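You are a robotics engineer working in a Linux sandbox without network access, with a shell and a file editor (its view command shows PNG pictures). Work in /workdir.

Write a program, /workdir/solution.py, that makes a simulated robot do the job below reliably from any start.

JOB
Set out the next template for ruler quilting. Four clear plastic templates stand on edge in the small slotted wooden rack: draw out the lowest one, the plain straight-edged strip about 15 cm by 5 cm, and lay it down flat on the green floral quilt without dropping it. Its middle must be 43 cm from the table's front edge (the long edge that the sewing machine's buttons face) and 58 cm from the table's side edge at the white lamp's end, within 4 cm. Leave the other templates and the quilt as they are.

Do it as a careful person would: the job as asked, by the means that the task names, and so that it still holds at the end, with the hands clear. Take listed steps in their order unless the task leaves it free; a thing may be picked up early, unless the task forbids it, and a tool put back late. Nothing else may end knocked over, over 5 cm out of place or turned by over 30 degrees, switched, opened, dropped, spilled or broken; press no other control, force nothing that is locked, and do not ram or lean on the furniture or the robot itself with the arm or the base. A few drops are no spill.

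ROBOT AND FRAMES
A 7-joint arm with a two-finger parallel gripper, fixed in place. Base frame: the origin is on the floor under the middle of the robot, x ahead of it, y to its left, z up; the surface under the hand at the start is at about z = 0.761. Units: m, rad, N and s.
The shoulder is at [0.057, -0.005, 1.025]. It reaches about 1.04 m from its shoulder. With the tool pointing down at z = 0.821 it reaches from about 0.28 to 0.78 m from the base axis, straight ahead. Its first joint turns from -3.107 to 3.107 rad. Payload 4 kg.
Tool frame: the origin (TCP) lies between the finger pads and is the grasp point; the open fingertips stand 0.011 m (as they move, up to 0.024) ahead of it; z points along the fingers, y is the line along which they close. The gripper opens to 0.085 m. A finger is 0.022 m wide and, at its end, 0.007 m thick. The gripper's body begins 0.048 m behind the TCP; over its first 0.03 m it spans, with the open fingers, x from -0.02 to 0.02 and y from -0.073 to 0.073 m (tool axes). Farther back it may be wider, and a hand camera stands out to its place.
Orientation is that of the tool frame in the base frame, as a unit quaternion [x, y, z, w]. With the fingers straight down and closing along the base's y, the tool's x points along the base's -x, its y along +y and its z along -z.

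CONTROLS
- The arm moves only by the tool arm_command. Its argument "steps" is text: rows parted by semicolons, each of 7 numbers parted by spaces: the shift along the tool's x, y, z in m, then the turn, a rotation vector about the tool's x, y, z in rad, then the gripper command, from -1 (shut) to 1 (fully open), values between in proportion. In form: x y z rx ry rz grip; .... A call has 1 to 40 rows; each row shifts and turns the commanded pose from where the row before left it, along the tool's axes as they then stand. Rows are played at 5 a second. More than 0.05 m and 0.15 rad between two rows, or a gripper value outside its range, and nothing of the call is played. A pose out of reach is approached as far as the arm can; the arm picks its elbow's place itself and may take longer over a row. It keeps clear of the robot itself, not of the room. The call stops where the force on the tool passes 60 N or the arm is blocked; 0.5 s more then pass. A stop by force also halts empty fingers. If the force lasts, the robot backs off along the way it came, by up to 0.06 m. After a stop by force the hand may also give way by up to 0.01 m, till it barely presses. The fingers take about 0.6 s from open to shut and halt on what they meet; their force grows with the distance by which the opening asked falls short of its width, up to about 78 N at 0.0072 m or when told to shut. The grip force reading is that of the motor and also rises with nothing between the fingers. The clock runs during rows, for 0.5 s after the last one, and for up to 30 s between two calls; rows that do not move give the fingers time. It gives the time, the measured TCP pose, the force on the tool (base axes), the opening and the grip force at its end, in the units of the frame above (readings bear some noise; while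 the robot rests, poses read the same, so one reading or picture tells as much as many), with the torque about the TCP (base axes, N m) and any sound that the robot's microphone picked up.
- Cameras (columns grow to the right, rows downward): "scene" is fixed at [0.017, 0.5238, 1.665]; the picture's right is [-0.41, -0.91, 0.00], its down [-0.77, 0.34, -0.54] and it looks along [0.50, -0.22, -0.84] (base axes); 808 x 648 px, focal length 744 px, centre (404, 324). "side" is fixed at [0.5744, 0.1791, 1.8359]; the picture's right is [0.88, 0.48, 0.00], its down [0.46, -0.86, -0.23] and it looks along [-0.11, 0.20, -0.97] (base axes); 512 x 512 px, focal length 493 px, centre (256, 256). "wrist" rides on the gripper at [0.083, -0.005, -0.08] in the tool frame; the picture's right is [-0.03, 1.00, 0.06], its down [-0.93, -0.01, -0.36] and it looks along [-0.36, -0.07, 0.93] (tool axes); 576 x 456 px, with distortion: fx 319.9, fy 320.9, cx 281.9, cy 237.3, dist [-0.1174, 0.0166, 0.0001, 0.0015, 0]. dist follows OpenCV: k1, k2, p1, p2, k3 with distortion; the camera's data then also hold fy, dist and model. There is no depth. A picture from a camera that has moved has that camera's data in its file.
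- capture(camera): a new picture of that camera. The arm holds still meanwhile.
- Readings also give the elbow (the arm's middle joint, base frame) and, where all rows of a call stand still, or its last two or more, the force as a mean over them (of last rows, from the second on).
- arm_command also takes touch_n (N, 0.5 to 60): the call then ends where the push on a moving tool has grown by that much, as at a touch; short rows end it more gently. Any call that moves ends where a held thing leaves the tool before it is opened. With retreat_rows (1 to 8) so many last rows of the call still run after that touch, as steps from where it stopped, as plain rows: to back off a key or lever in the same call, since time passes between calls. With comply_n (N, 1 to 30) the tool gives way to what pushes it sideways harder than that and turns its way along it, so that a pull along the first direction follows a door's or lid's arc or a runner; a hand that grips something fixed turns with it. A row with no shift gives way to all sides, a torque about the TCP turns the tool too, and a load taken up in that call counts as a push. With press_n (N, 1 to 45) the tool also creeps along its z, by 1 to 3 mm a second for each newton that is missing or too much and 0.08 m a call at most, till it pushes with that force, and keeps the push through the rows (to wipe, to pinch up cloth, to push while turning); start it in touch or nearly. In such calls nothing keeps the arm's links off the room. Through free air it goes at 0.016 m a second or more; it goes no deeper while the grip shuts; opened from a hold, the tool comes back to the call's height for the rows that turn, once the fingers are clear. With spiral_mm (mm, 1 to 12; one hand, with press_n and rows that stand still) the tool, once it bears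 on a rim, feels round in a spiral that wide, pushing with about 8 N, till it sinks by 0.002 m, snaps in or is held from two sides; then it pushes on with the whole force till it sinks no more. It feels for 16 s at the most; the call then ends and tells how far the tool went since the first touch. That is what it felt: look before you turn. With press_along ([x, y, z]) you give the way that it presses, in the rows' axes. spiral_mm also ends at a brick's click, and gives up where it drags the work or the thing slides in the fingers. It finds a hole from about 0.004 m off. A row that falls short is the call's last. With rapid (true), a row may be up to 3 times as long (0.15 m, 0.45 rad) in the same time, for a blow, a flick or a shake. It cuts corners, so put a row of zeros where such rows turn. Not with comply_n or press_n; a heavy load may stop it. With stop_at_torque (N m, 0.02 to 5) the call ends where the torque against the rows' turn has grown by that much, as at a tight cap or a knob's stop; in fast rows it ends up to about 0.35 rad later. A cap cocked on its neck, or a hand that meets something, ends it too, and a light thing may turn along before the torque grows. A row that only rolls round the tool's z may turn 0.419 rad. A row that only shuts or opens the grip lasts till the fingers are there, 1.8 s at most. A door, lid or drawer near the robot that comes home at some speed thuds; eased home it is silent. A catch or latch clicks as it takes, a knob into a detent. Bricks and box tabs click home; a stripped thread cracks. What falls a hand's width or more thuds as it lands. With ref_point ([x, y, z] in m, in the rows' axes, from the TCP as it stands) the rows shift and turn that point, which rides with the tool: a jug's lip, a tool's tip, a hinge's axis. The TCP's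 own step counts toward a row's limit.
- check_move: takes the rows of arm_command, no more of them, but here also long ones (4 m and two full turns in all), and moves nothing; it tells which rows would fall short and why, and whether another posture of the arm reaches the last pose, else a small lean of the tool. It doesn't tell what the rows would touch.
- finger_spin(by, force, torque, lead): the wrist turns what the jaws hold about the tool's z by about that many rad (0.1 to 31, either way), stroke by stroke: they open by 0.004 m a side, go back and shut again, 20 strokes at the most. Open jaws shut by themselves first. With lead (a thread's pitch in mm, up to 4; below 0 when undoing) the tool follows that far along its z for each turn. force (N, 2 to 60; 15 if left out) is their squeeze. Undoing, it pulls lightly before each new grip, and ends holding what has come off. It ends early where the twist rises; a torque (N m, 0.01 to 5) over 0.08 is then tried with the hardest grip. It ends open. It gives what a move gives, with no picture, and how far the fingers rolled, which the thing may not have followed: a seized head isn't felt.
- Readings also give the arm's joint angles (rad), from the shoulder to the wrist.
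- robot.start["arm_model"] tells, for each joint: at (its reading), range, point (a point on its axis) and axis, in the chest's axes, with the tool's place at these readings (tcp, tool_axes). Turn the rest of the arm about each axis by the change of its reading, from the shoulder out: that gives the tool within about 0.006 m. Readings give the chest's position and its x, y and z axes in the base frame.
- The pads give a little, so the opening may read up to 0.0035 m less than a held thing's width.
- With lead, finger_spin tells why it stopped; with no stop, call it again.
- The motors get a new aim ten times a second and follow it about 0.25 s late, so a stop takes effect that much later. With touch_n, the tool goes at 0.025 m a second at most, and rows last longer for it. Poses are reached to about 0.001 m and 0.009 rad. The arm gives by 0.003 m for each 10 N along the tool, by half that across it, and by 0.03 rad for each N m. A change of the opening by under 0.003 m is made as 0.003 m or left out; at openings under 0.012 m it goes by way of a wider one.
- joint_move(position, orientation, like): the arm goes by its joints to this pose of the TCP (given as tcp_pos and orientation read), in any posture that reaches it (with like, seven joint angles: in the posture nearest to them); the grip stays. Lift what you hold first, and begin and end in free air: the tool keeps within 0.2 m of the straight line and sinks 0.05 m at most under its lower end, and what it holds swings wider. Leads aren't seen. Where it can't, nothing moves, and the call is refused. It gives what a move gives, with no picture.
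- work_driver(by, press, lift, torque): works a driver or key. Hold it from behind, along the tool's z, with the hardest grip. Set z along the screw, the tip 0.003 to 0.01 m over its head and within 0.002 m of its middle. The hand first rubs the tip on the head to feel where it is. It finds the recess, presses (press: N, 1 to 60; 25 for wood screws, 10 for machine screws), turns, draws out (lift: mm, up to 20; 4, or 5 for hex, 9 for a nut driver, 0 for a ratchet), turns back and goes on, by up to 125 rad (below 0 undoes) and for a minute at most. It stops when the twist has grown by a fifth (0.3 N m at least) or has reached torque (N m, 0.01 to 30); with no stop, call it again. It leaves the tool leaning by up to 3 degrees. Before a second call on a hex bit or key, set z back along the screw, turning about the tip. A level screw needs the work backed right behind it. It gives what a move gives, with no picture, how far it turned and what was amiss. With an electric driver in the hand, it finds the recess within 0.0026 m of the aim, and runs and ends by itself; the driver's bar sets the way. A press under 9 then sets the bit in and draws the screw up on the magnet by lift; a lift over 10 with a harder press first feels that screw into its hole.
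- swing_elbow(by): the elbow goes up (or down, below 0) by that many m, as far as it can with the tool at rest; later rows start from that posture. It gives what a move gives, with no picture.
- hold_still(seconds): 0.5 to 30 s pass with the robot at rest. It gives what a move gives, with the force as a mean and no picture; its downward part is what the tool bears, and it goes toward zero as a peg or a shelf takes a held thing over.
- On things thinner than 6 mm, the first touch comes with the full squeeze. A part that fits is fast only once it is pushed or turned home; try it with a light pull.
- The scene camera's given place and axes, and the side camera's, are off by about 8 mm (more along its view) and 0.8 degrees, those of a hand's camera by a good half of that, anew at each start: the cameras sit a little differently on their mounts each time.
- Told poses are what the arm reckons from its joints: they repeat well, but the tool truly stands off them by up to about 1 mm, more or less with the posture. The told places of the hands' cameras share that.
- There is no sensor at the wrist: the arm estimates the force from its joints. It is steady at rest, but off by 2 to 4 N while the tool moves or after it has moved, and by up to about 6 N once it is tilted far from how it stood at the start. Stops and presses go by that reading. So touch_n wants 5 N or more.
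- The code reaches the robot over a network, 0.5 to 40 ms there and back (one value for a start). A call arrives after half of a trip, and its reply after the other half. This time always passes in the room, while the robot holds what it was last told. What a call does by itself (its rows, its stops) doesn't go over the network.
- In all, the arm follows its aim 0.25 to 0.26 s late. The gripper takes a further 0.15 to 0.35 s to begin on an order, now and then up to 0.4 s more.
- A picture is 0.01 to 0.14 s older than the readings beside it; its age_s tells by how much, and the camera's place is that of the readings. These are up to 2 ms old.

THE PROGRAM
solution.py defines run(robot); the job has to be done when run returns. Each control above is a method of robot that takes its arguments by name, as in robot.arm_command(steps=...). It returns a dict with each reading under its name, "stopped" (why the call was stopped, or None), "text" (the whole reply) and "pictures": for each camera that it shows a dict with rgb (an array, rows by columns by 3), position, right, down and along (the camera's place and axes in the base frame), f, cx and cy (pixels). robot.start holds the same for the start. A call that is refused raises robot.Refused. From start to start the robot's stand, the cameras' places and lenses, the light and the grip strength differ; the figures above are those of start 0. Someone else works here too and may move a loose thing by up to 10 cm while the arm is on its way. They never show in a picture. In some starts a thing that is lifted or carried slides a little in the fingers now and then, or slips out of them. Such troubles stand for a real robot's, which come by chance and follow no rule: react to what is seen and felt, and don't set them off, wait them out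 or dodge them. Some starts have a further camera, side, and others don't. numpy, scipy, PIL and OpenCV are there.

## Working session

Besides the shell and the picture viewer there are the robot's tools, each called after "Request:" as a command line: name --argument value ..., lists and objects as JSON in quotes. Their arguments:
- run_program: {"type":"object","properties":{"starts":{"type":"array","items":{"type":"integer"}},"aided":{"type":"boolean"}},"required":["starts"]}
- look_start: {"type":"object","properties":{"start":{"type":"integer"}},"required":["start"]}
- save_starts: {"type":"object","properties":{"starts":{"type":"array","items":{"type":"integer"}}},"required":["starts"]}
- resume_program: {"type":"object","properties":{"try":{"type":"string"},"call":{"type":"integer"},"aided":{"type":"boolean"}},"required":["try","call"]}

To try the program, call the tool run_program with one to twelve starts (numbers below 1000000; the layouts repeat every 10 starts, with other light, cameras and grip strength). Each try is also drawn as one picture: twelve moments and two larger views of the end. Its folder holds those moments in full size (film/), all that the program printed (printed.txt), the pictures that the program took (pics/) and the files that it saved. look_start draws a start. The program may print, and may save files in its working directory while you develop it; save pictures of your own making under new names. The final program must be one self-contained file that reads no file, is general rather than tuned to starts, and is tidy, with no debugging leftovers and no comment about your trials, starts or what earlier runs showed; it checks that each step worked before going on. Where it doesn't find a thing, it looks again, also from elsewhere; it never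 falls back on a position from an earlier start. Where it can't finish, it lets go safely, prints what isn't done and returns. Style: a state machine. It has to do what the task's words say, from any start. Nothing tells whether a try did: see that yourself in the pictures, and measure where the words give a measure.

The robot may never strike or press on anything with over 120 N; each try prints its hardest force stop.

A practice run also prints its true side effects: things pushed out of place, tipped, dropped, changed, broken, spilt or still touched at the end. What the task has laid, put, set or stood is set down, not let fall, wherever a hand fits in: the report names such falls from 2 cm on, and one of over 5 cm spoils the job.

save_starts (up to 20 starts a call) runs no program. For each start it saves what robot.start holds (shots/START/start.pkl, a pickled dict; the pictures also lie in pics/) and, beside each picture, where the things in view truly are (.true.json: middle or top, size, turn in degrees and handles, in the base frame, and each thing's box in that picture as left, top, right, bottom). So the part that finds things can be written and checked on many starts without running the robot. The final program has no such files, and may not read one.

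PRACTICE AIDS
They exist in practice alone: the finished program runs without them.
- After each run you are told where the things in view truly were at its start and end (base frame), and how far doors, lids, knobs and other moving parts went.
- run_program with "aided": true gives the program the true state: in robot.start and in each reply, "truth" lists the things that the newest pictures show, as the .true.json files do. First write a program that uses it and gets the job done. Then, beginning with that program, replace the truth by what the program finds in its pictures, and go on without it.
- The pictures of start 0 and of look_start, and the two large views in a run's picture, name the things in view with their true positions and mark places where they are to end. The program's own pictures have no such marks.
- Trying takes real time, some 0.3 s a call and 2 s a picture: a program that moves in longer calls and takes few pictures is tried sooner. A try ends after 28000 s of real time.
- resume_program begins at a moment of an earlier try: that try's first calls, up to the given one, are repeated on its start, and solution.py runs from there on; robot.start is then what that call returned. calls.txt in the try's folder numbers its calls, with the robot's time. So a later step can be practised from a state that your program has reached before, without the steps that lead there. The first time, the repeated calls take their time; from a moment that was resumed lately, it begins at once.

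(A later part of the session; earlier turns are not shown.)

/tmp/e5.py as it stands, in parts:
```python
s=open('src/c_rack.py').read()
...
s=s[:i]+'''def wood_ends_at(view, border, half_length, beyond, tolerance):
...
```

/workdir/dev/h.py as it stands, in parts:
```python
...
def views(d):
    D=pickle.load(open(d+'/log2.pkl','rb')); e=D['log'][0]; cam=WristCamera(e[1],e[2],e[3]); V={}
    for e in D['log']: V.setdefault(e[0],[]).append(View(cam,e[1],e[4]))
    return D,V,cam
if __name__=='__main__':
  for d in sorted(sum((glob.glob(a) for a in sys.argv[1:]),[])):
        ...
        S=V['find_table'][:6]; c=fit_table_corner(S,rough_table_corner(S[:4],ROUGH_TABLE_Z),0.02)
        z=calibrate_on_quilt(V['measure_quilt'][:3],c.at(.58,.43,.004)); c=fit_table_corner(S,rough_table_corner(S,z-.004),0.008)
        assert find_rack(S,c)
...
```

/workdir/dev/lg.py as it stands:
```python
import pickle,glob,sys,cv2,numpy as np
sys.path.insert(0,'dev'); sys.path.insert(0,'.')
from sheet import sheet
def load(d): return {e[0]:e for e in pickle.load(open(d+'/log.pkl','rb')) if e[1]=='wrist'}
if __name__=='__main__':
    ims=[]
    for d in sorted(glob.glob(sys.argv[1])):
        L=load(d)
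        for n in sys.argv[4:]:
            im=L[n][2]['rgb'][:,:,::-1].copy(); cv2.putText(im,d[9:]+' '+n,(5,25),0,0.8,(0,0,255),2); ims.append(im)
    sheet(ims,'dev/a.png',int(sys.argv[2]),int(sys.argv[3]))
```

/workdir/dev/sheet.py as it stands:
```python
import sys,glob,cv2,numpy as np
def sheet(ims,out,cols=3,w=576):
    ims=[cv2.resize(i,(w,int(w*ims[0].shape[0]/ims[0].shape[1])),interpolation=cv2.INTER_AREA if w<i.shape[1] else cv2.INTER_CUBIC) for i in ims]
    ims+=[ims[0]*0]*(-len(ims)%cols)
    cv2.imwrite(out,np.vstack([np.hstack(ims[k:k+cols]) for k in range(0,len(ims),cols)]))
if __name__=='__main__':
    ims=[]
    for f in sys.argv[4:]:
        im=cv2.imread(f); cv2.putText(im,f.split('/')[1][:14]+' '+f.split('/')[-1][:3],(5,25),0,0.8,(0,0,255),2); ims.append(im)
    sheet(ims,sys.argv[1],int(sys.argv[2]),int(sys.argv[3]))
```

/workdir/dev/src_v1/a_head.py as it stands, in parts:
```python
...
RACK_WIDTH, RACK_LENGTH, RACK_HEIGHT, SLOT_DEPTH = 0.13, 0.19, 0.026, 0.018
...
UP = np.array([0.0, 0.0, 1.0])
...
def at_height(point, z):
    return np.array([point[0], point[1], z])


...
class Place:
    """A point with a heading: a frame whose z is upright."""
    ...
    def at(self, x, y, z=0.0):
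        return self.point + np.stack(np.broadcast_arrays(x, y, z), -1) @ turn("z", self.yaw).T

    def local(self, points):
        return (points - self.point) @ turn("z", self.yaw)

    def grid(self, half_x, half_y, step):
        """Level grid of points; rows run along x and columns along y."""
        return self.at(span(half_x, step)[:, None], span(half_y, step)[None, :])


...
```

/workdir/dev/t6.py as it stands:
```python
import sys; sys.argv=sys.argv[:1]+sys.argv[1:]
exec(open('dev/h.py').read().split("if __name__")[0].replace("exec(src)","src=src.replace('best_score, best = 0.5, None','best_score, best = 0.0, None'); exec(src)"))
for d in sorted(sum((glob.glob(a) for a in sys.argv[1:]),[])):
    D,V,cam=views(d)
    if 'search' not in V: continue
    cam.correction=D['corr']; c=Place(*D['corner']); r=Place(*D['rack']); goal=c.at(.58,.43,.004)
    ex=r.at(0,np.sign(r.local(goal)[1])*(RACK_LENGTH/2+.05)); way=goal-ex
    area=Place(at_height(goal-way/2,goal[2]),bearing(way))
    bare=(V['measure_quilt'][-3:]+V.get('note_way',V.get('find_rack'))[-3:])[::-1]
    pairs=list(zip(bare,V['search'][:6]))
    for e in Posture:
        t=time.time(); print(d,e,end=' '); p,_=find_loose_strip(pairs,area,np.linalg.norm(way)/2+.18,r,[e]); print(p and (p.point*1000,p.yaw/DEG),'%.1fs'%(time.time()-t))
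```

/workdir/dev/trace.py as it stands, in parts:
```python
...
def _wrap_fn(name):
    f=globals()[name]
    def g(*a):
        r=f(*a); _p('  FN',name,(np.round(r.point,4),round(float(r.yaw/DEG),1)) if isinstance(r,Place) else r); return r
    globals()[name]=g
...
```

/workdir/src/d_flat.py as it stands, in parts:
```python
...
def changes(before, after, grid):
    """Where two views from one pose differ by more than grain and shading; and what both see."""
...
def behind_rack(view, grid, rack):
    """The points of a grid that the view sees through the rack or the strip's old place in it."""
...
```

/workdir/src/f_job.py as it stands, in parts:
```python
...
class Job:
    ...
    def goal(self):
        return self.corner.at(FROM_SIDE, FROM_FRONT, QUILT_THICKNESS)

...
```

Request:
run_program --starts '[31,46,43,47,48,45]'

```text
start 31: the program crashed; ended at 21 s after 19 calls; force stops 0; side effects: straight template lies mostly off the cloth; picture: runs/011_start31/film.png
truly, at the start (base frame, m): straight template middle [0.409, 0.343, 0.799], turned 174.0 degrees; floral quilt middle [1.024, 0.19, 0.768], its own corners [[0.683, -0.023, 0.769], [1.237, -0.15, 0.769], [1.364, 0.403, 0.769], [0.811, 0.53, 0.769]], 100% lying open; circle template middle [0.421, 0.462, 0.829], turned -6.0 degrees; wave template middle [0.417, 0.422, 0.818], turned -6.0 degrees; arc template middle [0.413, 0.382, 0.811], turned -6.0 degrees; template rack middle [0.415, 0.402, 0.779], turned -6.0 degrees
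truly, at the end (base frame, m): straight template middle [0.409, 0.343, 0.799], turned 174.0 degrees; floral quilt middle [1.024, 0.19, 0.768], its own corners [[0.683, -0.023, 0.769], [1.237, -0.15, 0.769], [1.364, 0.403, 0.769], [0.811, 0.53, 0.769]], 100% lying open; marker cap middle [0.583, -0.027, 0.77], turned 2.0 degrees; fabric marker middle [0.581, 0.029, 0.771], turned 2.0 degrees; square ruler middle [0.428, 0.003, 0.767], turned -39.0 degrees
Traceback (most recent call last):
  File "solution.py", line 973, in run
    try: j.run()
         ~~~~~^^
  File "solution.py", line 729, in run
    state = getattr(self, state.name.lower())(attempt)
  File "solution.py", line 950, in g
    _state[0]=name; _p('STATE',name,attempt,self.arm.reading['time']); return f(self,attempt)
                                                                              ~^^^^^^^^^^^^^^
  File "solution.py", line 747, in find_table
    self.corner = fit_table_corner(self.survey, rough, slack=0.02)
                  ~~~~~~~~~~~~~~~~^^^^^^^^^^^^^^^^^^^^^^^^^^^^^^^^
TypeError: _wrap_fn.<locals>.g() got an unexpected keyword argument 'slack'

start 46: the program crashed; ended at 21 s after 19 calls; force stops 0; side effects: straight template lies mostly off the cloth; picture: runs/011_start46/film.png
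truly, at the start (base frame, m): straight template middle [0.334, 0.455, 0.783], turned -174.0 degrees; floral quilt middle [0.967, 0.431, 0.753], its own corners [[0.677, 0.153, 0.754], [1.245, 0.141, 0.754], [1.257, 0.709, 0.754], [0.689, 0.721, 0.754]], 100% lying open; fabric marker middle [0.566, 0.183, 0.755], turned 14.0 degrees; marker cap middle [0.58, 0.129, 0.755], turned 14.0 degrees; square ruler middle [0.408, 0.19, 0.752], turned 8.0 degrees; seam creaser middle [0.537, 0.389, 0.753], turned 92.0 degrees; arc template middle [0.33, 0.495, 0.796], turned 6.0 degrees
truly, at the end (base frame, m): straight template middle [0.334, 0.455, 0.783], turned -174.0 degrees; floral quilt middle [0.967, 0.431, 0.753], its own corners [[0.677, 0.153, 0.754], [1.245, 0.141, 0.754], [1.257, 0.709, 0.754], [0.689, 0.721, 0.754]], 100% lying open; marker cap middle [0.58, 0.129, 0.755], turned 14.0 degrees
Traceback (most recent call last):
  File "solution.py", line 973, in run
    try: j.run()
         ~~~~~^^
  File "solution.py", line 729, in run
    state = getattr(self, state.name.lower())(attempt)
  File "solution.py", line 950, in g
    _state[0]=name; _p('STATE',name,attempt,self.arm.reading['time']); return f(self,attempt)
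                                                                              ~^^^^^^^^^^^^^^
  File "solution.py", line 747, in find_table
    self.corner = fit_table_corner(self.survey, rough, slack=0.02)
                  ~~~~~~~~~~~~~~~~^^^^^^^^^^^^^^^^^^^^^^^^^^^^^^^^
TypeError: _wrap_fn.<locals>.g() got an unexpected keyword argument 'slack'

start 43: the program crashed; ended at 22 s after 19 calls; force stops 0; side effects: straight template lies mostly off the cloth; picture: runs/011_start43/film.png
truly, at the start (base frame, m): straight template middle [0.347, 0.44, 0.794], turned -177.0 degrees; floral quilt middle [0.979, 0.389, 0.764], its own corners [[0.677, 0.124, 0.765], [1.244, 0.087, 0.765], [1.28, 0.654, 0.765], [0.714, 0.69, 0.765]], 100% lying open; square ruler middle [0.404, 0.14, 0.763], turned 3.0 degrees; marker cap middle [0.579, 0.104, 0.766], turned 11.0 degrees; fabric marker middle [0.567, 0.158, 0.766], turned 11.0 degrees
truly, at the end (base frame, m): straight template middle [0.347, 0.44, 0.794], turned -177.0 degrees; floral quilt middle [0.979, 0.389, 0.764], its own corners [[0.677, 0.124, 0.765], [1.244, 0.087, 0.765], [1.28, 0.654, 0.765], [0.714, 0.69, 0.765]], 100% lying open; marker cap middle [0.579, 0.104, 0.766], turned 11.0 degrees; fabric marker middle [0.567, 0.158, 0.766], turned 11.0 degrees
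Traceback (most recent call last):
  File "solution.py", line 973, in run
    try: j.run()
         ~~~~~^^
  File "solution.py", line 729, in run
    state = getattr(self, state.name.lower())(attempt)
  File "solution.py", line 950, in g
    _state[0]=name; _p('STATE',name,attempt,self.arm.reading['time']); return f(self,attempt)
                                                                              ~^^^^^^^^^^^^^^
  File "solution.py", line 747, in find_table
    self.corner = fit_table_corner(self.survey, rough, slack=0.02)
                  ~~~~~~~~~~~~~~~~^^^^^^^^^^^^^^^^^^^^^^^^^^^^^^^^
TypeError: _wrap_fn.<locals>.g() got an unexpected keyword argument 'slack'

start 47: the program crashed; ended at 21 s after 19 calls; force stops 0; side effects: straight template lies mostly off the cloth; picture: runs/011_start47/film.png
truly, at the start (base frame, m): straight template middle [0.36, 0.344, 0.802], turned 175.0 degrees; floral quilt middle [0.978, 0.2, 0.771], its own corners [[0.641, -0.018, 0.772], [1.196, -0.137, 0.772], [1.315, 0.418, 0.772], [0.76, 0.537, 0.772]], 100% lying open; square ruler middle [0.389, 0.028, 0.77], turned 50.0 degrees; arc template middle [0.364, 0.383, 0.814], turned -5.0 degrees; fabric marker middle [0.537, 0.032, 0.774], turned 3.0 degrees; wave template middle [0.367, 0.423, 0.821], turned -5.0 degrees; seam creaser middle [0.51, 0.336, 0.771], turned 99.0 degrees; template rack middle [0.366, 0.403, 0.782], turned -5.0 degrees; circle template middle [0.371, 0.463, 0.832], turned -5.0 degrees; marker cap middle [0.541, -0.023, 0.773], turned 3.0 degrees
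truly, at the end (base frame, m): straight template middle [0.36, 0.344, 0.802], turned 175.0 degrees; floral quilt middle [0.978, 0.2, 0.771], its own corners [[0.641, -0.018, 0.772], [1.196, -0.137, 0.772], [1.315, 0.418, 0.772], [0.76, 0.537, 0.772]], 100% lying open; marker cap middle [0.541, -0.023, 0.773], turned 3.0 degrees; fabric marker middle [0.537, 0.032, 0.774], turned 3.0 degrees
Traceback (most recent call last):
  File "solution.py", line 973, in run
    try: j.run()
         ~~~~~^^
  File "solution.py", line 729, in run
    state = getattr(self, state.name.lower())(attempt)
  File "solution.py", line 950, in g
    _state[0]=name; _p('STATE',name,attempt,self.arm.reading['time']); return f(self,attempt)
                                                                              ~^^^^^^^^^^^^^^
  File "solution.py", line 747, in find_table
    self.corner = fit_table_corner(self.survey, rough, slack=0.02)
                  ~~~~~~~~~~~~~~~~^^^^^^^^^^^^^^^^^^^^^^^^^^^^^^^^
TypeError: _wrap_fn.<locals>.g() got an unexpected keyword argument 'slack'

start 48: the program crashed; ended at 20 s after 19 calls; force stops 0; side effects: straight template lies mostly off the cloth; picture: runs/011_start48/film.png
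truly, at the start (base frame, m): straight template middle [0.34, 0.378, 0.795], turned -180.0 degrees; floral quilt middle [0.968, 0.291, 0.764], its own corners [[0.652, 0.043, 0.765], [1.216, -0.025, 0.765], [1.284, 0.538, 0.765], [0.72, 0.607, 0.765]], 100% lying open; fabric marker middle [0.544, 0.084, 0.767], turned 8.0 degrees; marker cap middle [0.553, 0.029, 0.766], turned 8.0 degrees; square ruler middle [0.408, 0.062, 0.763], turned 32.0 degrees; seam creaser middle [0.533, 0.31, 0.764], turned 123.0 degrees; arc template middle [0.34, 0.418, 0.807], turned 0.0 degrees; wave template middle [0.34, 0.458, 0.814], turned 0.0 degrees; template rack middle [0.34, 0.438, 0.775], turned 0.0 degrees; circle template middle [0.34, 0.498, 0.825], turned 0.0 degrees
truly, at the end (base frame, m): straight template middle [0.34, 0.378, 0.795], turned -180.0 degrees; floral quilt middle [0.968, 0.291, 0.764], its own corners [[0.652, 0.043, 0.765], [1.216, -0.025, 0.765], [1.284, 0.538, 0.765], [0.72, 0.607, 0.765]], 100% lying open; marker cap middle [0.553, 0.029, 0.766], turned 8.0 degrees; fabric marker middle [0.544, 0.084, 0.767], turned 8.0 degrees
Traceback (most recent call last):
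  File "solution.py", line 973, in run
    try: j.run()
         ~~~~~^^
  File "solution.py", line 729, in run
    state = getattr(self, state.name.lower())(attempt)
  File "solution.py", line 950, in g
    _state[0]=name; _p('STATE',name,attempt,self.arm.reading['time']); return f(self,attempt)
                                                                              ~^^^^^^^^^^^^^^
  File "solution.py", line 747, in find_table
    self.corner = fit_table_corner(self.survey, rough, slack=0.02)
                  ~~~~~~~~~~~~~~~~^^^^^^^^^^^^^^^^^^^^^^^^^^^^^^^^
TypeError: _wrap_fn.<locals>.g() got an unexpected keyword argument 'slack'

start 45: the program crashed; ended at 21 s after 19 calls; force stops 0; side effects: straight template lies mostly off the cloth; picture: runs/011_start45/film.png
truly, at the start (base frame, m): straight template middle [0.373, 0.319, 0.788], turned 173.0 degrees; floral quilt middle [0.986, 0.16, 0.758], its own corners [[0.643, -0.049, 0.759], [1.196, -0.183, 0.759], [1.329, 0.369, 0.759], [0.777, 0.503, 0.759]], 100% lying open; circle template middle [0.386, 0.438, 0.818], turned -7.0 degrees; wave template middle [0.382, 0.399, 0.807], turned -7.0 degrees; arc template middle [0.377, 0.359, 0.801], turned -7.0 degrees; template rack middle [0.38, 0.379, 0.768], turned -7.0 degrees; seam creaser middle [0.585, 0.284, 0.758], turned 87.0 degrees; square ruler middle [0.37, 0.025, 0.757], turned 29.0 degrees
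truly, at the end (base frame, m): straight template middle [0.373, 0.319, 0.788], turned 173.0 degrees; floral quilt middle [0.986, 0.16, 0.758], its own corners [[0.643, -0.049, 0.759], [1.196, -0.183, 0.759], [1.329, 0.369, 0.759], [0.777, 0.503, 0.759]], 100% lying open; marker cap middle [0.543, -0.052, 0.76], turned 1.0 degrees; fabric marker middle [0.541, 0.004, 0.76], turned 1.0 degrees
Traceback (most recent call last):
  File "solution.py", line 973, in run
    try: j.run()
         ~~~~~^^
  File "solution.py", line 729, in run
    state = getattr(self, state.name.lower())(attempt)
  File "solution.py", line 950, in g
    _state[0]=name; _p('STATE',name,attempt,self.arm.reading['time']); return f(self,attempt)
                                                                              ~^^^^^^^^^^^^^^
  File "solution.py", line 747, in find_table
    self.corner = fit_table_corner(self.survey, rough, slack=0.02)
                  ~~~~~~~~~~~~~~~~^^^^^^^^^^^^^^^^^^^^^^^^^^^^^^^^
TypeError: _wrap_fn.<locals>.g() got an unexpected keyword argument 'slack'
```

```bash
cd /workdir && sed -i 's/    def g(\*a):/    def g(*a,**k):/; s/r=f(\*a);/r=f(*a,**k);/' dev/trace.py && (cat src/*.py dev/trace.py dev/inject.py; echo "PLAN={1:('drop',0.1),6:('drop',0.0),3:('slid',(0.008,10)),7:('fail',0.8),8:('early',(0,0.016)),5:('drop',0.6)}") > solution.py && python -c "import solution" && grep -n "def g" dev/trace.py
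```

```text
9:    def g(self,attempt):
16:    def g(*a,**k):
```

Request:
run_program --starts '[31,46,43,47,48,45]'

```text
start 31: the program ran to its end; ended at 136 s after 100 calls; force stops 0; side effects: none; picture: runs/012_start31/film.png
truly, at the start (base frame, m): straight template middle [0.409, 0.343, 0.799], turned 174.0 degrees; floral quilt middle [1.024, 0.19, 0.768], its own corners [[0.683, -0.023, 0.769], [1.237, -0.15, 0.769], [1.364, 0.403, 0.769], [0.811, 0.53, 0.769]], 100% lying open; circle template middle [0.421, 0.462, 0.829], turned -6.0 degrees; wave template middle [0.417, 0.422, 0.818], turned -6.0 degrees; arc template middle [0.413, 0.382, 0.811], turned -6.0 degrees; template rack middle [0.415, 0.402, 0.779], turned -6.0 degrees
truly, at the end (base frame, m): straight template middle [0.821, 0.041, 0.773], turned 138.0 degrees; floral quilt middle [1.024, 0.19, 0.768], its own corners [[0.683, -0.023, 0.769], [1.237, -0.15, 0.769], [1.364, 0.403, 0.769], [0.811, 0.53, 0.769]], 100% lying open; fabric marker middle [0.581, 0.029, 0.771], turned 2.0 degrees; marker cap middle [0.583, -0.027, 0.77], turned 2.0 degrees; seam creaser middle [0.635, 0.296, 0.768], turned 41.0 degrees; tension dial middle [1.07, 0.148, 0.954], turned to 0.0 degrees (shut -40.0, open 40.0); start-stop button middle [1.066, 0.156, 0.886], slid to -0.0 (shut 0.0, open 0.003); presser foot lever middle [1.025, 0.243, 0.886], turned to -0.0 degrees (shut 0.0, open 50.0); square ruler middle [0.428, 0.003, 0.767], turned -39.0 degrees; needle bar middle [1.067, 0.194, 0.829], slid to -0.0 (shut -0.001, open 0.033); ruler foot middle [1.068, 0.208, 0.824], slid to -0.0 (shut 0.0, open 0.011); curl template middle [1.073, 0.209, 0.773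], turned 118.0 degrees
truly, parts that move: tension dial turns from -40 (shut) to 40 (open) degrees: 0 at the start, 0 to 0 on the way, 0 at the end; start-stop button slides from 0 (shut) to 3 (open) mm: -0 at the start, -0 to -0 on the way, -0 at the end; presser foot lever turns from 0 (shut) to 50 (open) degrees: -0 at the start, -0 to -0 on the way, -0 at the end; needle bar slides from -1 (shut) to 33 (open) mm: -0 at the start, -0 to -0 on the way, -0 at the end; ruler foot slides from 0 (shut) to 11 (open) mm: -0 at the start, -0 to -0 on the way, -0 at the end; thread take-up slides from -2 (shut) to 36 (open) mm: -0 at the start, -0 to -0 on the way, -0 at the end; needle button slides from 0 (shut) to 3 (open) mm: -0 at the start, -0 to -0 on the way, -0 at the end; daylight lamp button slides from 0 (shut) to 3 (open) mm: -0 at the start, -0 to -0 on the way, -0 at the end
inject ('drop', 0.1)
The template slipped out of the fingers.
Done: the template lies flat on the quilt, 42.0 cm from the front edge and 57.9 cm from the side edge.

start 46: the program ran to its end; ended at 127 s after 110 calls; force stops 0; side effects: straight template lies mostly off the cloth; picture: runs/012_start46/film.png
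truly, at the start (base frame, m): straight template middle [0.334, 0.455, 0.783], turned -174.0 degrees; floral quilt middle [0.967, 0.431, 0.753], its own corners [[0.677, 0.153, 0.754], [1.245, 0.141, 0.754], [1.257, 0.709, 0.754], [0.689, 0.721, 0.754]], 100% lying open; fabric marker middle [0.566, 0.183, 0.755], turned 14.0 degrees; marker cap middle [0.58, 0.129, 0.755], turned 14.0 degrees; square ruler middle [0.408, 0.19, 0.752], turned 8.0 degrees; seam creaser middle [0.537, 0.389, 0.753], turned 92.0 degrees; arc template middle [0.33, 0.495, 0.796], turned 6.0 degrees
truly, at the end (base frame, m): straight template middle [0.337, 0.372, 0.775], turned -174.0 degrees; floral quilt middle [0.967, 0.431, 0.753], its own corners [[0.677, 0.153, 0.754], [1.245, 0.141, 0.754], [1.257, 0.709, 0.754], [0.689, 0.721, 0.754]], 100% lying open; arc template middle [0.33, 0.495, 0.796], turned 6.0 degrees; wave template middle [0.326, 0.535, 0.802], turned 6.0 degrees; circle template middle [0.321, 0.575, 0.813], turned 6.0 degrees; template rack middle [0.328, 0.515, 0.763], turned 6.0 degrees; seam creaser middle [0.537, 0.389, 0.753], turned 92.0 degrees; square ruler middle [0.408, 0.19, 0.752], turned 8.0 degrees; fabric marker middle [0.566, 0.183, 0.755], turned 14.0 degrees; marker cap middle [0.58, 0.129, 0.755], turned 14.0 degrees
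truly, parts that move: tension dial turns from -40 (shut) to 40 (open) degrees: 0 at the start, 0 to 0 on the way, 0 at the end; start-stop button slides from 0 (shut) to 3 (open) mm: -0 at the start, -0 to -0 on the way, -0 at the end; presser foot lever turns from 0 (shut) to 50 (open) degrees: -0 at the start, -0 to -0 on the way, -0 at the end; needle bar slides from -1 (shut) to 33 (open) mm: -0 at the start, -0 to -0 on the way, -0 at the end; ruler foot slides from 0 (shut) to 11 (open) mm: -0 at the start, -0 to -0 on the way, -0 at the end; thread take-up slides from -2 (shut) to 36 (open) mm: -0 at the start, -0 to -0 on the way, -0 at the end; needle button slides from 0 (shut) to 3 (open) mm: -0 at the start, -0 to -0 on the way, -0 at the end; daylight lamp button slides from 0 (shut) to 3 (open) mm: -0 at the start, -0 to -0 on the way, -0 at the end
inject ('drop', 0.0)
The template slipped out of the fingers.
Not done: the template is not set out. Could not find the straight template in the rack: 4 attempts failed.

start 43: the program ran to its end; ended at 98 s after 73 calls; force stops 0; side effects: none; picture: runs/012_start43/film.png
truly, at the start (base frame, m): straight template middle [0.347, 0.44, 0.794], turned -177.0 degrees; floral quilt middle [0.979, 0.389, 0.764], its own corners [[0.677, 0.124, 0.765], [1.244, 0.087, 0.765], [1.28, 0.654, 0.765], [0.714, 0.69, 0.765]], 100% lying open; square ruler middle [0.404, 0.14, 0.763], turned 3.0 degrees; marker cap middle [0.579, 0.104, 0.766], turned 11.0 degrees; fabric marker middle [0.567, 0.158, 0.766], turned 11.0 degrees
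truly, at the end (base frame, m): straight template middle [0.821, 0.226, 0.768], turned 147.0 degrees; floral quilt middle [0.979, 0.389, 0.764], its own corners [[0.677, 0.124, 0.765], [1.244, 0.087, 0.765], [1.28, 0.654, 0.765], [0.714, 0.69, 0.765]], 100% lying open; fabric marker middle [0.567, 0.158, 0.766], turned 11.0 degrees; marker cap middle [0.579, 0.104, 0.766], turned 11.0 degrees; seam creaser middle [0.567, 0.396, 0.764], turned 27.0 degrees; tension dial middle [1.031, 0.354, 0.949], turned to 0.0 degrees (shut -40.0, open 40.0); presser foot lever middle [0.972, 0.441, 0.882], turned to -0.0 degrees (shut 0.0, open 50.0); square ruler middle [0.404, 0.14, 0.763], turned 3.0 degrees; needle bar middle [1.02, 0.399, 0.825], slid to -0.0 (shut -0.001, open 0.033); ruler foot middle [1.02, 0.413, 0.82], slid to -0.0 (shut 0.0, open 0.011); curl template middle [1.024, 0.415, 0.768], turned 127.0 degrees
truly, parts that move: tension dial turns from -40 (shut) to 40 (open) degrees: 0 at the start, 0 to 0 on the way, 0 at the end; presser foot lever turns from 0 (shut) to 50 (open) degrees: -0 at the start, -0 to -0 on the way, -0 at the end; needle bar slides from -1 (shut) to 33 (open) mm: -0 at the start, -0 to -0 on the way, -0 at the end; ruler foot slides from 0 (shut) to 11 (open) mm: -0 at the start, -0 to -0 on the way, -0 at the end; start-stop button slides from 0 (shut) to 3 (open) mm: -0 at the start, -0 to -0 on the way, -0 at the end; daylight lamp button slides from 0 (shut) to 3 (open) mm: -0 at the start, -0 to -0 on the way, -0 at the end
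inject ('slid', (0.008, 10))
Done: the template lies flat on the quilt, 43.9 cm from the front edge and 59.3 cm from the side edge.

start 47: the program ran to its end; ended at 87 s after 66 calls; force stops 0; side effects: none; picture: runs/012_start47/film.png
truly, at the start (base frame, m): straight template middle [0.36, 0.344, 0.802], turned 175.0 degrees; floral quilt middle [0.978, 0.2, 0.771], its own corners [[0.641, -0.018, 0.772], [1.196, -0.137, 0.772], [1.315, 0.418, 0.772], [0.76, 0.537, 0.772]], 100% lying open; square ruler middle [0.389, 0.028, 0.77], turned 50.0 degrees; arc template middle [0.364, 0.383, 0.814], turned -5.0 degrees; fabric marker middle [0.537, 0.032, 0.774], turned 3.0 degrees; wave template middle [0.367, 0.423, 0.821], turned -5.0 degrees; seam creaser middle [0.51, 0.336, 0.771], turned 99.0 degrees; template rack middle [0.366, 0.403, 0.782], turned -5.0 degrees; circle template middle [0.371, 0.463, 0.832], turned -5.0 degrees; marker cap middle [0.541, -0.023, 0.773], turned 3.0 degrees
truly, at the end (base frame, m): straight template middle [0.7, 0.095, 0.799], turned 175.0 degrees; floral quilt middle [0.978, 0.2, 0.771], its own corners [[0.641, -0.018, 0.772], [1.196, -0.137, 0.772], [1.315, 0.418, 0.772], [0.76, 0.537, 0.772]], 100% lying open; fabric marker middle [0.537, 0.032, 0.774], turned 3.0 degrees; marker cap middle [0.541, -0.023, 0.773], turned 3.0 degrees; presser foot lever middle [0.979, 0.253, 0.889], turned to -0.0 degrees (shut 0.0, open 50.0); tension dial middle [1.025, 0.158, 0.957], turned to 0.0 degrees (shut -40.0, open 40.0); start-stop button middle [1.02, 0.166, 0.889], slid to -0.0 (shut 0.0, open 0.003); thread take-up middle [1.049, 0.157, 0.95], slid to -0.0 (shut -0.002, open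 0.036); needle bar middle [1.021, 0.204, 0.832], slid to -0.0 (shut -0.001, open 0.033); seam creaser middle [0.51, 0.336, 0.771], turned 99.0 degrees; square ruler middle [0.389, 0.028, 0.77], turned 50.0 degrees; ruler foot middle [1.022, 0.219, 0.828], slid to -0.0 (shut 0.0, open 0.011); curl template middle [1.026, 0.22, 0.776], turned 119.0 degrees; needle button middle [1.115, 0.155, 0.969], slid to -0.0 (shut 0.0, open 0.003)
truly, parts that move: start-stop button slides from 0 (shut) to 3 (open) mm: -0 at the start, -0 to -0 on the way, -0 at the end; tension dial turns from -40 (shut) to 40 (open) degrees: 0 at the start, 0 to 0 on the way, 0 at the end; presser foot lever turns from 0 (shut) to 50 (open) degrees: -0 at the start, -0 to -0 on the way, -0 at the end; thread take-up slides from -2 (shut) to 36 (open) mm: -0 at the start, -0 to -0 on the way, -0 at the end; needle bar slides from -1 (shut) to 33 (open) mm: -0 at the start, -0 to -0 on the way, -0 at the end; ruler foot slides from 0 (shut) to 11 (open) mm: -0 at the start, -0 to -0 on the way, -0 at the end; needle button slides from 0 (shut) to 3 (open) mm: -0 at the start, -0 to -0 on the way, -0 at the end; daylight lamp button slides from 0 (shut) to 3 (open) mm: -0 at the start, -0 to -0 on the way, -0 at the end
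inject ('fail', 0.8)
Not done: the template is not set out. Could not lay the template down: injected.

start 48: the program ran to its end; ended at 99 s after 77 calls; force stops 0; side effects: none; picture: runs/012_start48/film.png
truly, at the start (base frame, m): straight template middle [0.34, 0.378, 0.795], turned -180.0 degrees; floral quilt middle [0.968, 0.291, 0.764], its own corners [[0.652, 0.043, 0.765], [1.216, -0.025, 0.765], [1.284, 0.538, 0.765], [0.72, 0.607, 0.765]], 100% lying open; fabric marker middle [0.544, 0.084, 0.767], turned 8.0 degrees; marker cap middle [0.553, 0.029, 0.766], turned 8.0 degrees; square ruler middle [0.408, 0.062, 0.763], turned 32.0 degrees; seam creaser middle [0.533, 0.31, 0.764], turned 123.0 degrees; arc template middle [0.34, 0.418, 0.807], turned 0.0 degrees; wave template middle [0.34, 0.458, 0.814], turned 0.0 degrees; template rack middle [0.34, 0.438, 0.775], turned 0.0 degrees; circle template middle [0.34, 0.498, 0.825], turned 0.0 degrees
truly, at the end (base frame, m): straight template middle [0.797, 0.137, 0.769], turned 144.0 degrees; floral quilt middle [0.968, 0.291, 0.764], its own corners [[0.652, 0.043, 0.765], [1.216, -0.025, 0.765], [1.284, 0.538, 0.765], [0.72, 0.607, 0.765]], 100% lying open; fabric marker middle [0.544, 0.084, 0.767], turned 8.0 degrees; marker cap middle [0.553, 0.029, 0.766], turned 8.0 degrees; seam creaser middle [0.533, 0.31, 0.764], turned 123.0 degrees; tension dial middle [1.018, 0.253, 0.95], turned to 0.0 degrees (shut -40.0, open 40.0); square ruler middle [0.408, 0.062, 0.763], turned 32.0 degrees; start-stop button middle [1.013, 0.261, 0.882], slid to -0.0 (shut 0.0, open 0.003); presser foot lever middle [0.964, 0.344, 0.882], turned to -0.0 degrees (shut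 0.0, open 50.0); needle bar middle [1.01, 0.299, 0.825], slid to -0.0 (shut -0.001, open 0.033); ruler foot middle [1.01, 0.313, 0.82], slid to -0.0 (shut 0.0, open 0.011); curl template middle [1.015, 0.315, 0.769], turned 124.0 degrees
truly, parts that move: tension dial turns from -40 (shut) to 40 (open) degrees: 0 at the start, 0 to 0 on the way, 0 at the end; presser foot lever turns from 0 (shut) to 50 (open) degrees: -0 at the start, -0 to -0 on the way, -0 at the end; needle bar slides from -1 (shut) to 33 (open) mm: -0 at the start, -0 to -0 on the way, -0 at the end; ruler foot slides from 0 (shut) to 11 (open) mm: -0 at the start, -0 to -0 on the way, -0 at the end; start-stop button slides from 0 (shut) to 3 (open) mm: -0 at the start, -0 to -0 on the way, -0 at the end; speed control slides from -32 (shut) to 32 (open) mm: 0 at the start, 0 to 0 on the way, 0 at the end
inject ('early', (0, 0.016))
Done: the template lies flat on the quilt, 43.4 cm from the front edge and 59.2 cm from the side edge.

start 45: the program ran to its end; ended at 135 s after 99 calls; force stops 0; side effects: none; picture: runs/012_start45/film.png
truly, at the start (base frame, m): straight template middle [0.373, 0.319, 0.788], turned 173.0 degrees; floral quilt middle [0.986, 0.16, 0.758], its own corners [[0.643, -0.049, 0.759], [1.196, -0.183, 0.759], [1.329, 0.369, 0.759], [0.777, 0.503, 0.759]], 100% lying open; circle template middle [0.386, 0.438, 0.818], turned -7.0 degrees; wave template middle [0.382, 0.399, 0.807], turned -7.0 degrees; arc template middle [0.377, 0.359, 0.801], turned -7.0 degrees; template rack middle [0.38, 0.379, 0.768], turned -7.0 degrees; seam creaser middle [0.585, 0.284, 0.758], turned 87.0 degrees; square ruler middle [0.37, 0.025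, 0.757], turned 29.0 degrees
truly, at the end (base frame, m): straight template middle [0.788, 0.02, 0.762], turned 166.0 degrees; floral quilt middle [0.986, 0.16, 0.758], its own corners [[0.643, -0.049, 0.759], [1.196, -0.183, 0.759], [1.329, 0.369, 0.759], [0.777, 0.503, 0.759]], 100% lying open; fabric marker middle [0.541, 0.004, 0.76], turned 1.0 degrees; marker cap middle [0.543, -0.052, 0.76], turned 1.0 degrees; tension dial middle [1.032, 0.117, 0.943], turned to 0.0 degrees (shut -40.0, open 40.0); start-stop button middle [1.028, 0.125, 0.875], slid to -0.0 (shut 0.0, open 0.003); presser foot lever middle [0.988, 0.213, 0.875], turned to -0.0 degrees (shut 0.0, open 50.0); thread take-up middle [1.056, 0.115, 0.936], slid to -0.0 (shut -0.002, open 0.036); seam creaser middle [0.585, 0.284, 0.758], turned 87.0 degrees; needle bar middle [1.029, 0.163, 0.819], slid to -0.0 (shut -0.001, open 0.033); square ruler middle [0.37, 0.025, 0.757], turned 29.0 degrees; ruler foot middle [1.031, 0.177, 0.814], slid to -0.0 (shut 0.0, open 0.011); curl template middle [1.035, 0.178, 0.762], turned 117.0 degrees; needle button middle [1.122, 0.111, 0.955], slid to -0.0 (shut 0.0, open 0.003)
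truly, parts that move: tension dial turns from -40 (shut) to 40 (open) degrees: 0 at the start, 0 to 0 on the way, 0 at the end; start-stop button slides from 0 (shut) to 3 (open) mm: -0 at the start, -0 to -0 on the way, -0 at the end; presser foot lever turns from 0 (shut) to 50 (open) degrees: -0 at the start, -0 to -0 on the way, -0 at the end; thread take-up slides from -2 (shut) to 36 (open) mm: -0 at the start, -0 to -0 on the way, -0 at the end; needle bar slides from -1 (shut) to 33 (open) mm: -0 at the start, -0 to -0 on the way, -0 at the end; ruler foot slides from 0 (shut) to 11 (open) mm: -0 at the start, -0 to -0 on the way, -0 at the end; needle button slides from 0 (shut) to 3 (open) mm: -0 at the start, -0 to -0 on the way, -0 at the end
inject ('drop', 0.6)
The template slipped out of the fingers.
Done: the template lies flat on the quilt, 43.2 cm from the front edge and 57.8 cm from the side edge.
```

```bash
cd /workdir && python dev/t6.py 'runs/012_*' && cat > dev/t10.py <<'EOF'
exec(open('dev/h.py').read().split("if __name__")[0])
from sheet import sheet
d=sys.argv[1]; D,V,cam=views(d)
cam.correction=D['corr']; c=Place(*D['corner']); r=Place(*D['rack']); goal=c.at(.58,.43,.004)
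ex=r.at(0,np.sign(r.local(goal)[1])*(RACK_LENGTH/2+.05)); g=Place(at_height(ex,goal[2])).grid(.15,.19,.001)
bare=(V['measure_quilt'][-3:]+V['note_way'][-int(sys.argv[2]):])[::-1]; ims=[]
for b,a in list(zip(bare,V['search']))[:2]:
    ims.append(np.clip(np.exp(a.colour)-8,0,255).astype(np.uint8)[...,::-1].copy())
    for h in (.005,.04):
        ch,se=changes(b,a,g+h*UP); hid=behind_rack(a,g+h*UP,r)
        ims.append(np.dstack([se*80,ch*255,hid*150]).astype(np.uint8))
sheet(ims,'dev/s.png',3,480)
EOF
python dev/t10.py runs/012_start46 3
```

```text
runs/012_start31 Posture.FLAT flat 0.59 (array([239.4, 306.5, 770.1]), np.float64(81.53745059236716)) 1.3s
runs/012_start31 Posture.ON_EDGE flat 0.83 (array([446.2, 241.6, 770.1]), np.float64(-8.462549407632833)) 2.2s
runs/012_start45 Posture.FLAT flat 0.68 (array([630.1, 104.1, 759.2]), np.float64(149.1657043530387)) 1.2s
runs/012_start45 Posture.ON_EDGE flat 0.62 (array([208. , 315.3, 759.2]), np.float64(63.16570435303872)) 2.2s
runs/012_start46 Posture.FLAT flat 0.50 None 1.2s
runs/012_start46 Posture.ON_EDGE flat 0.50 None 2.0s
```

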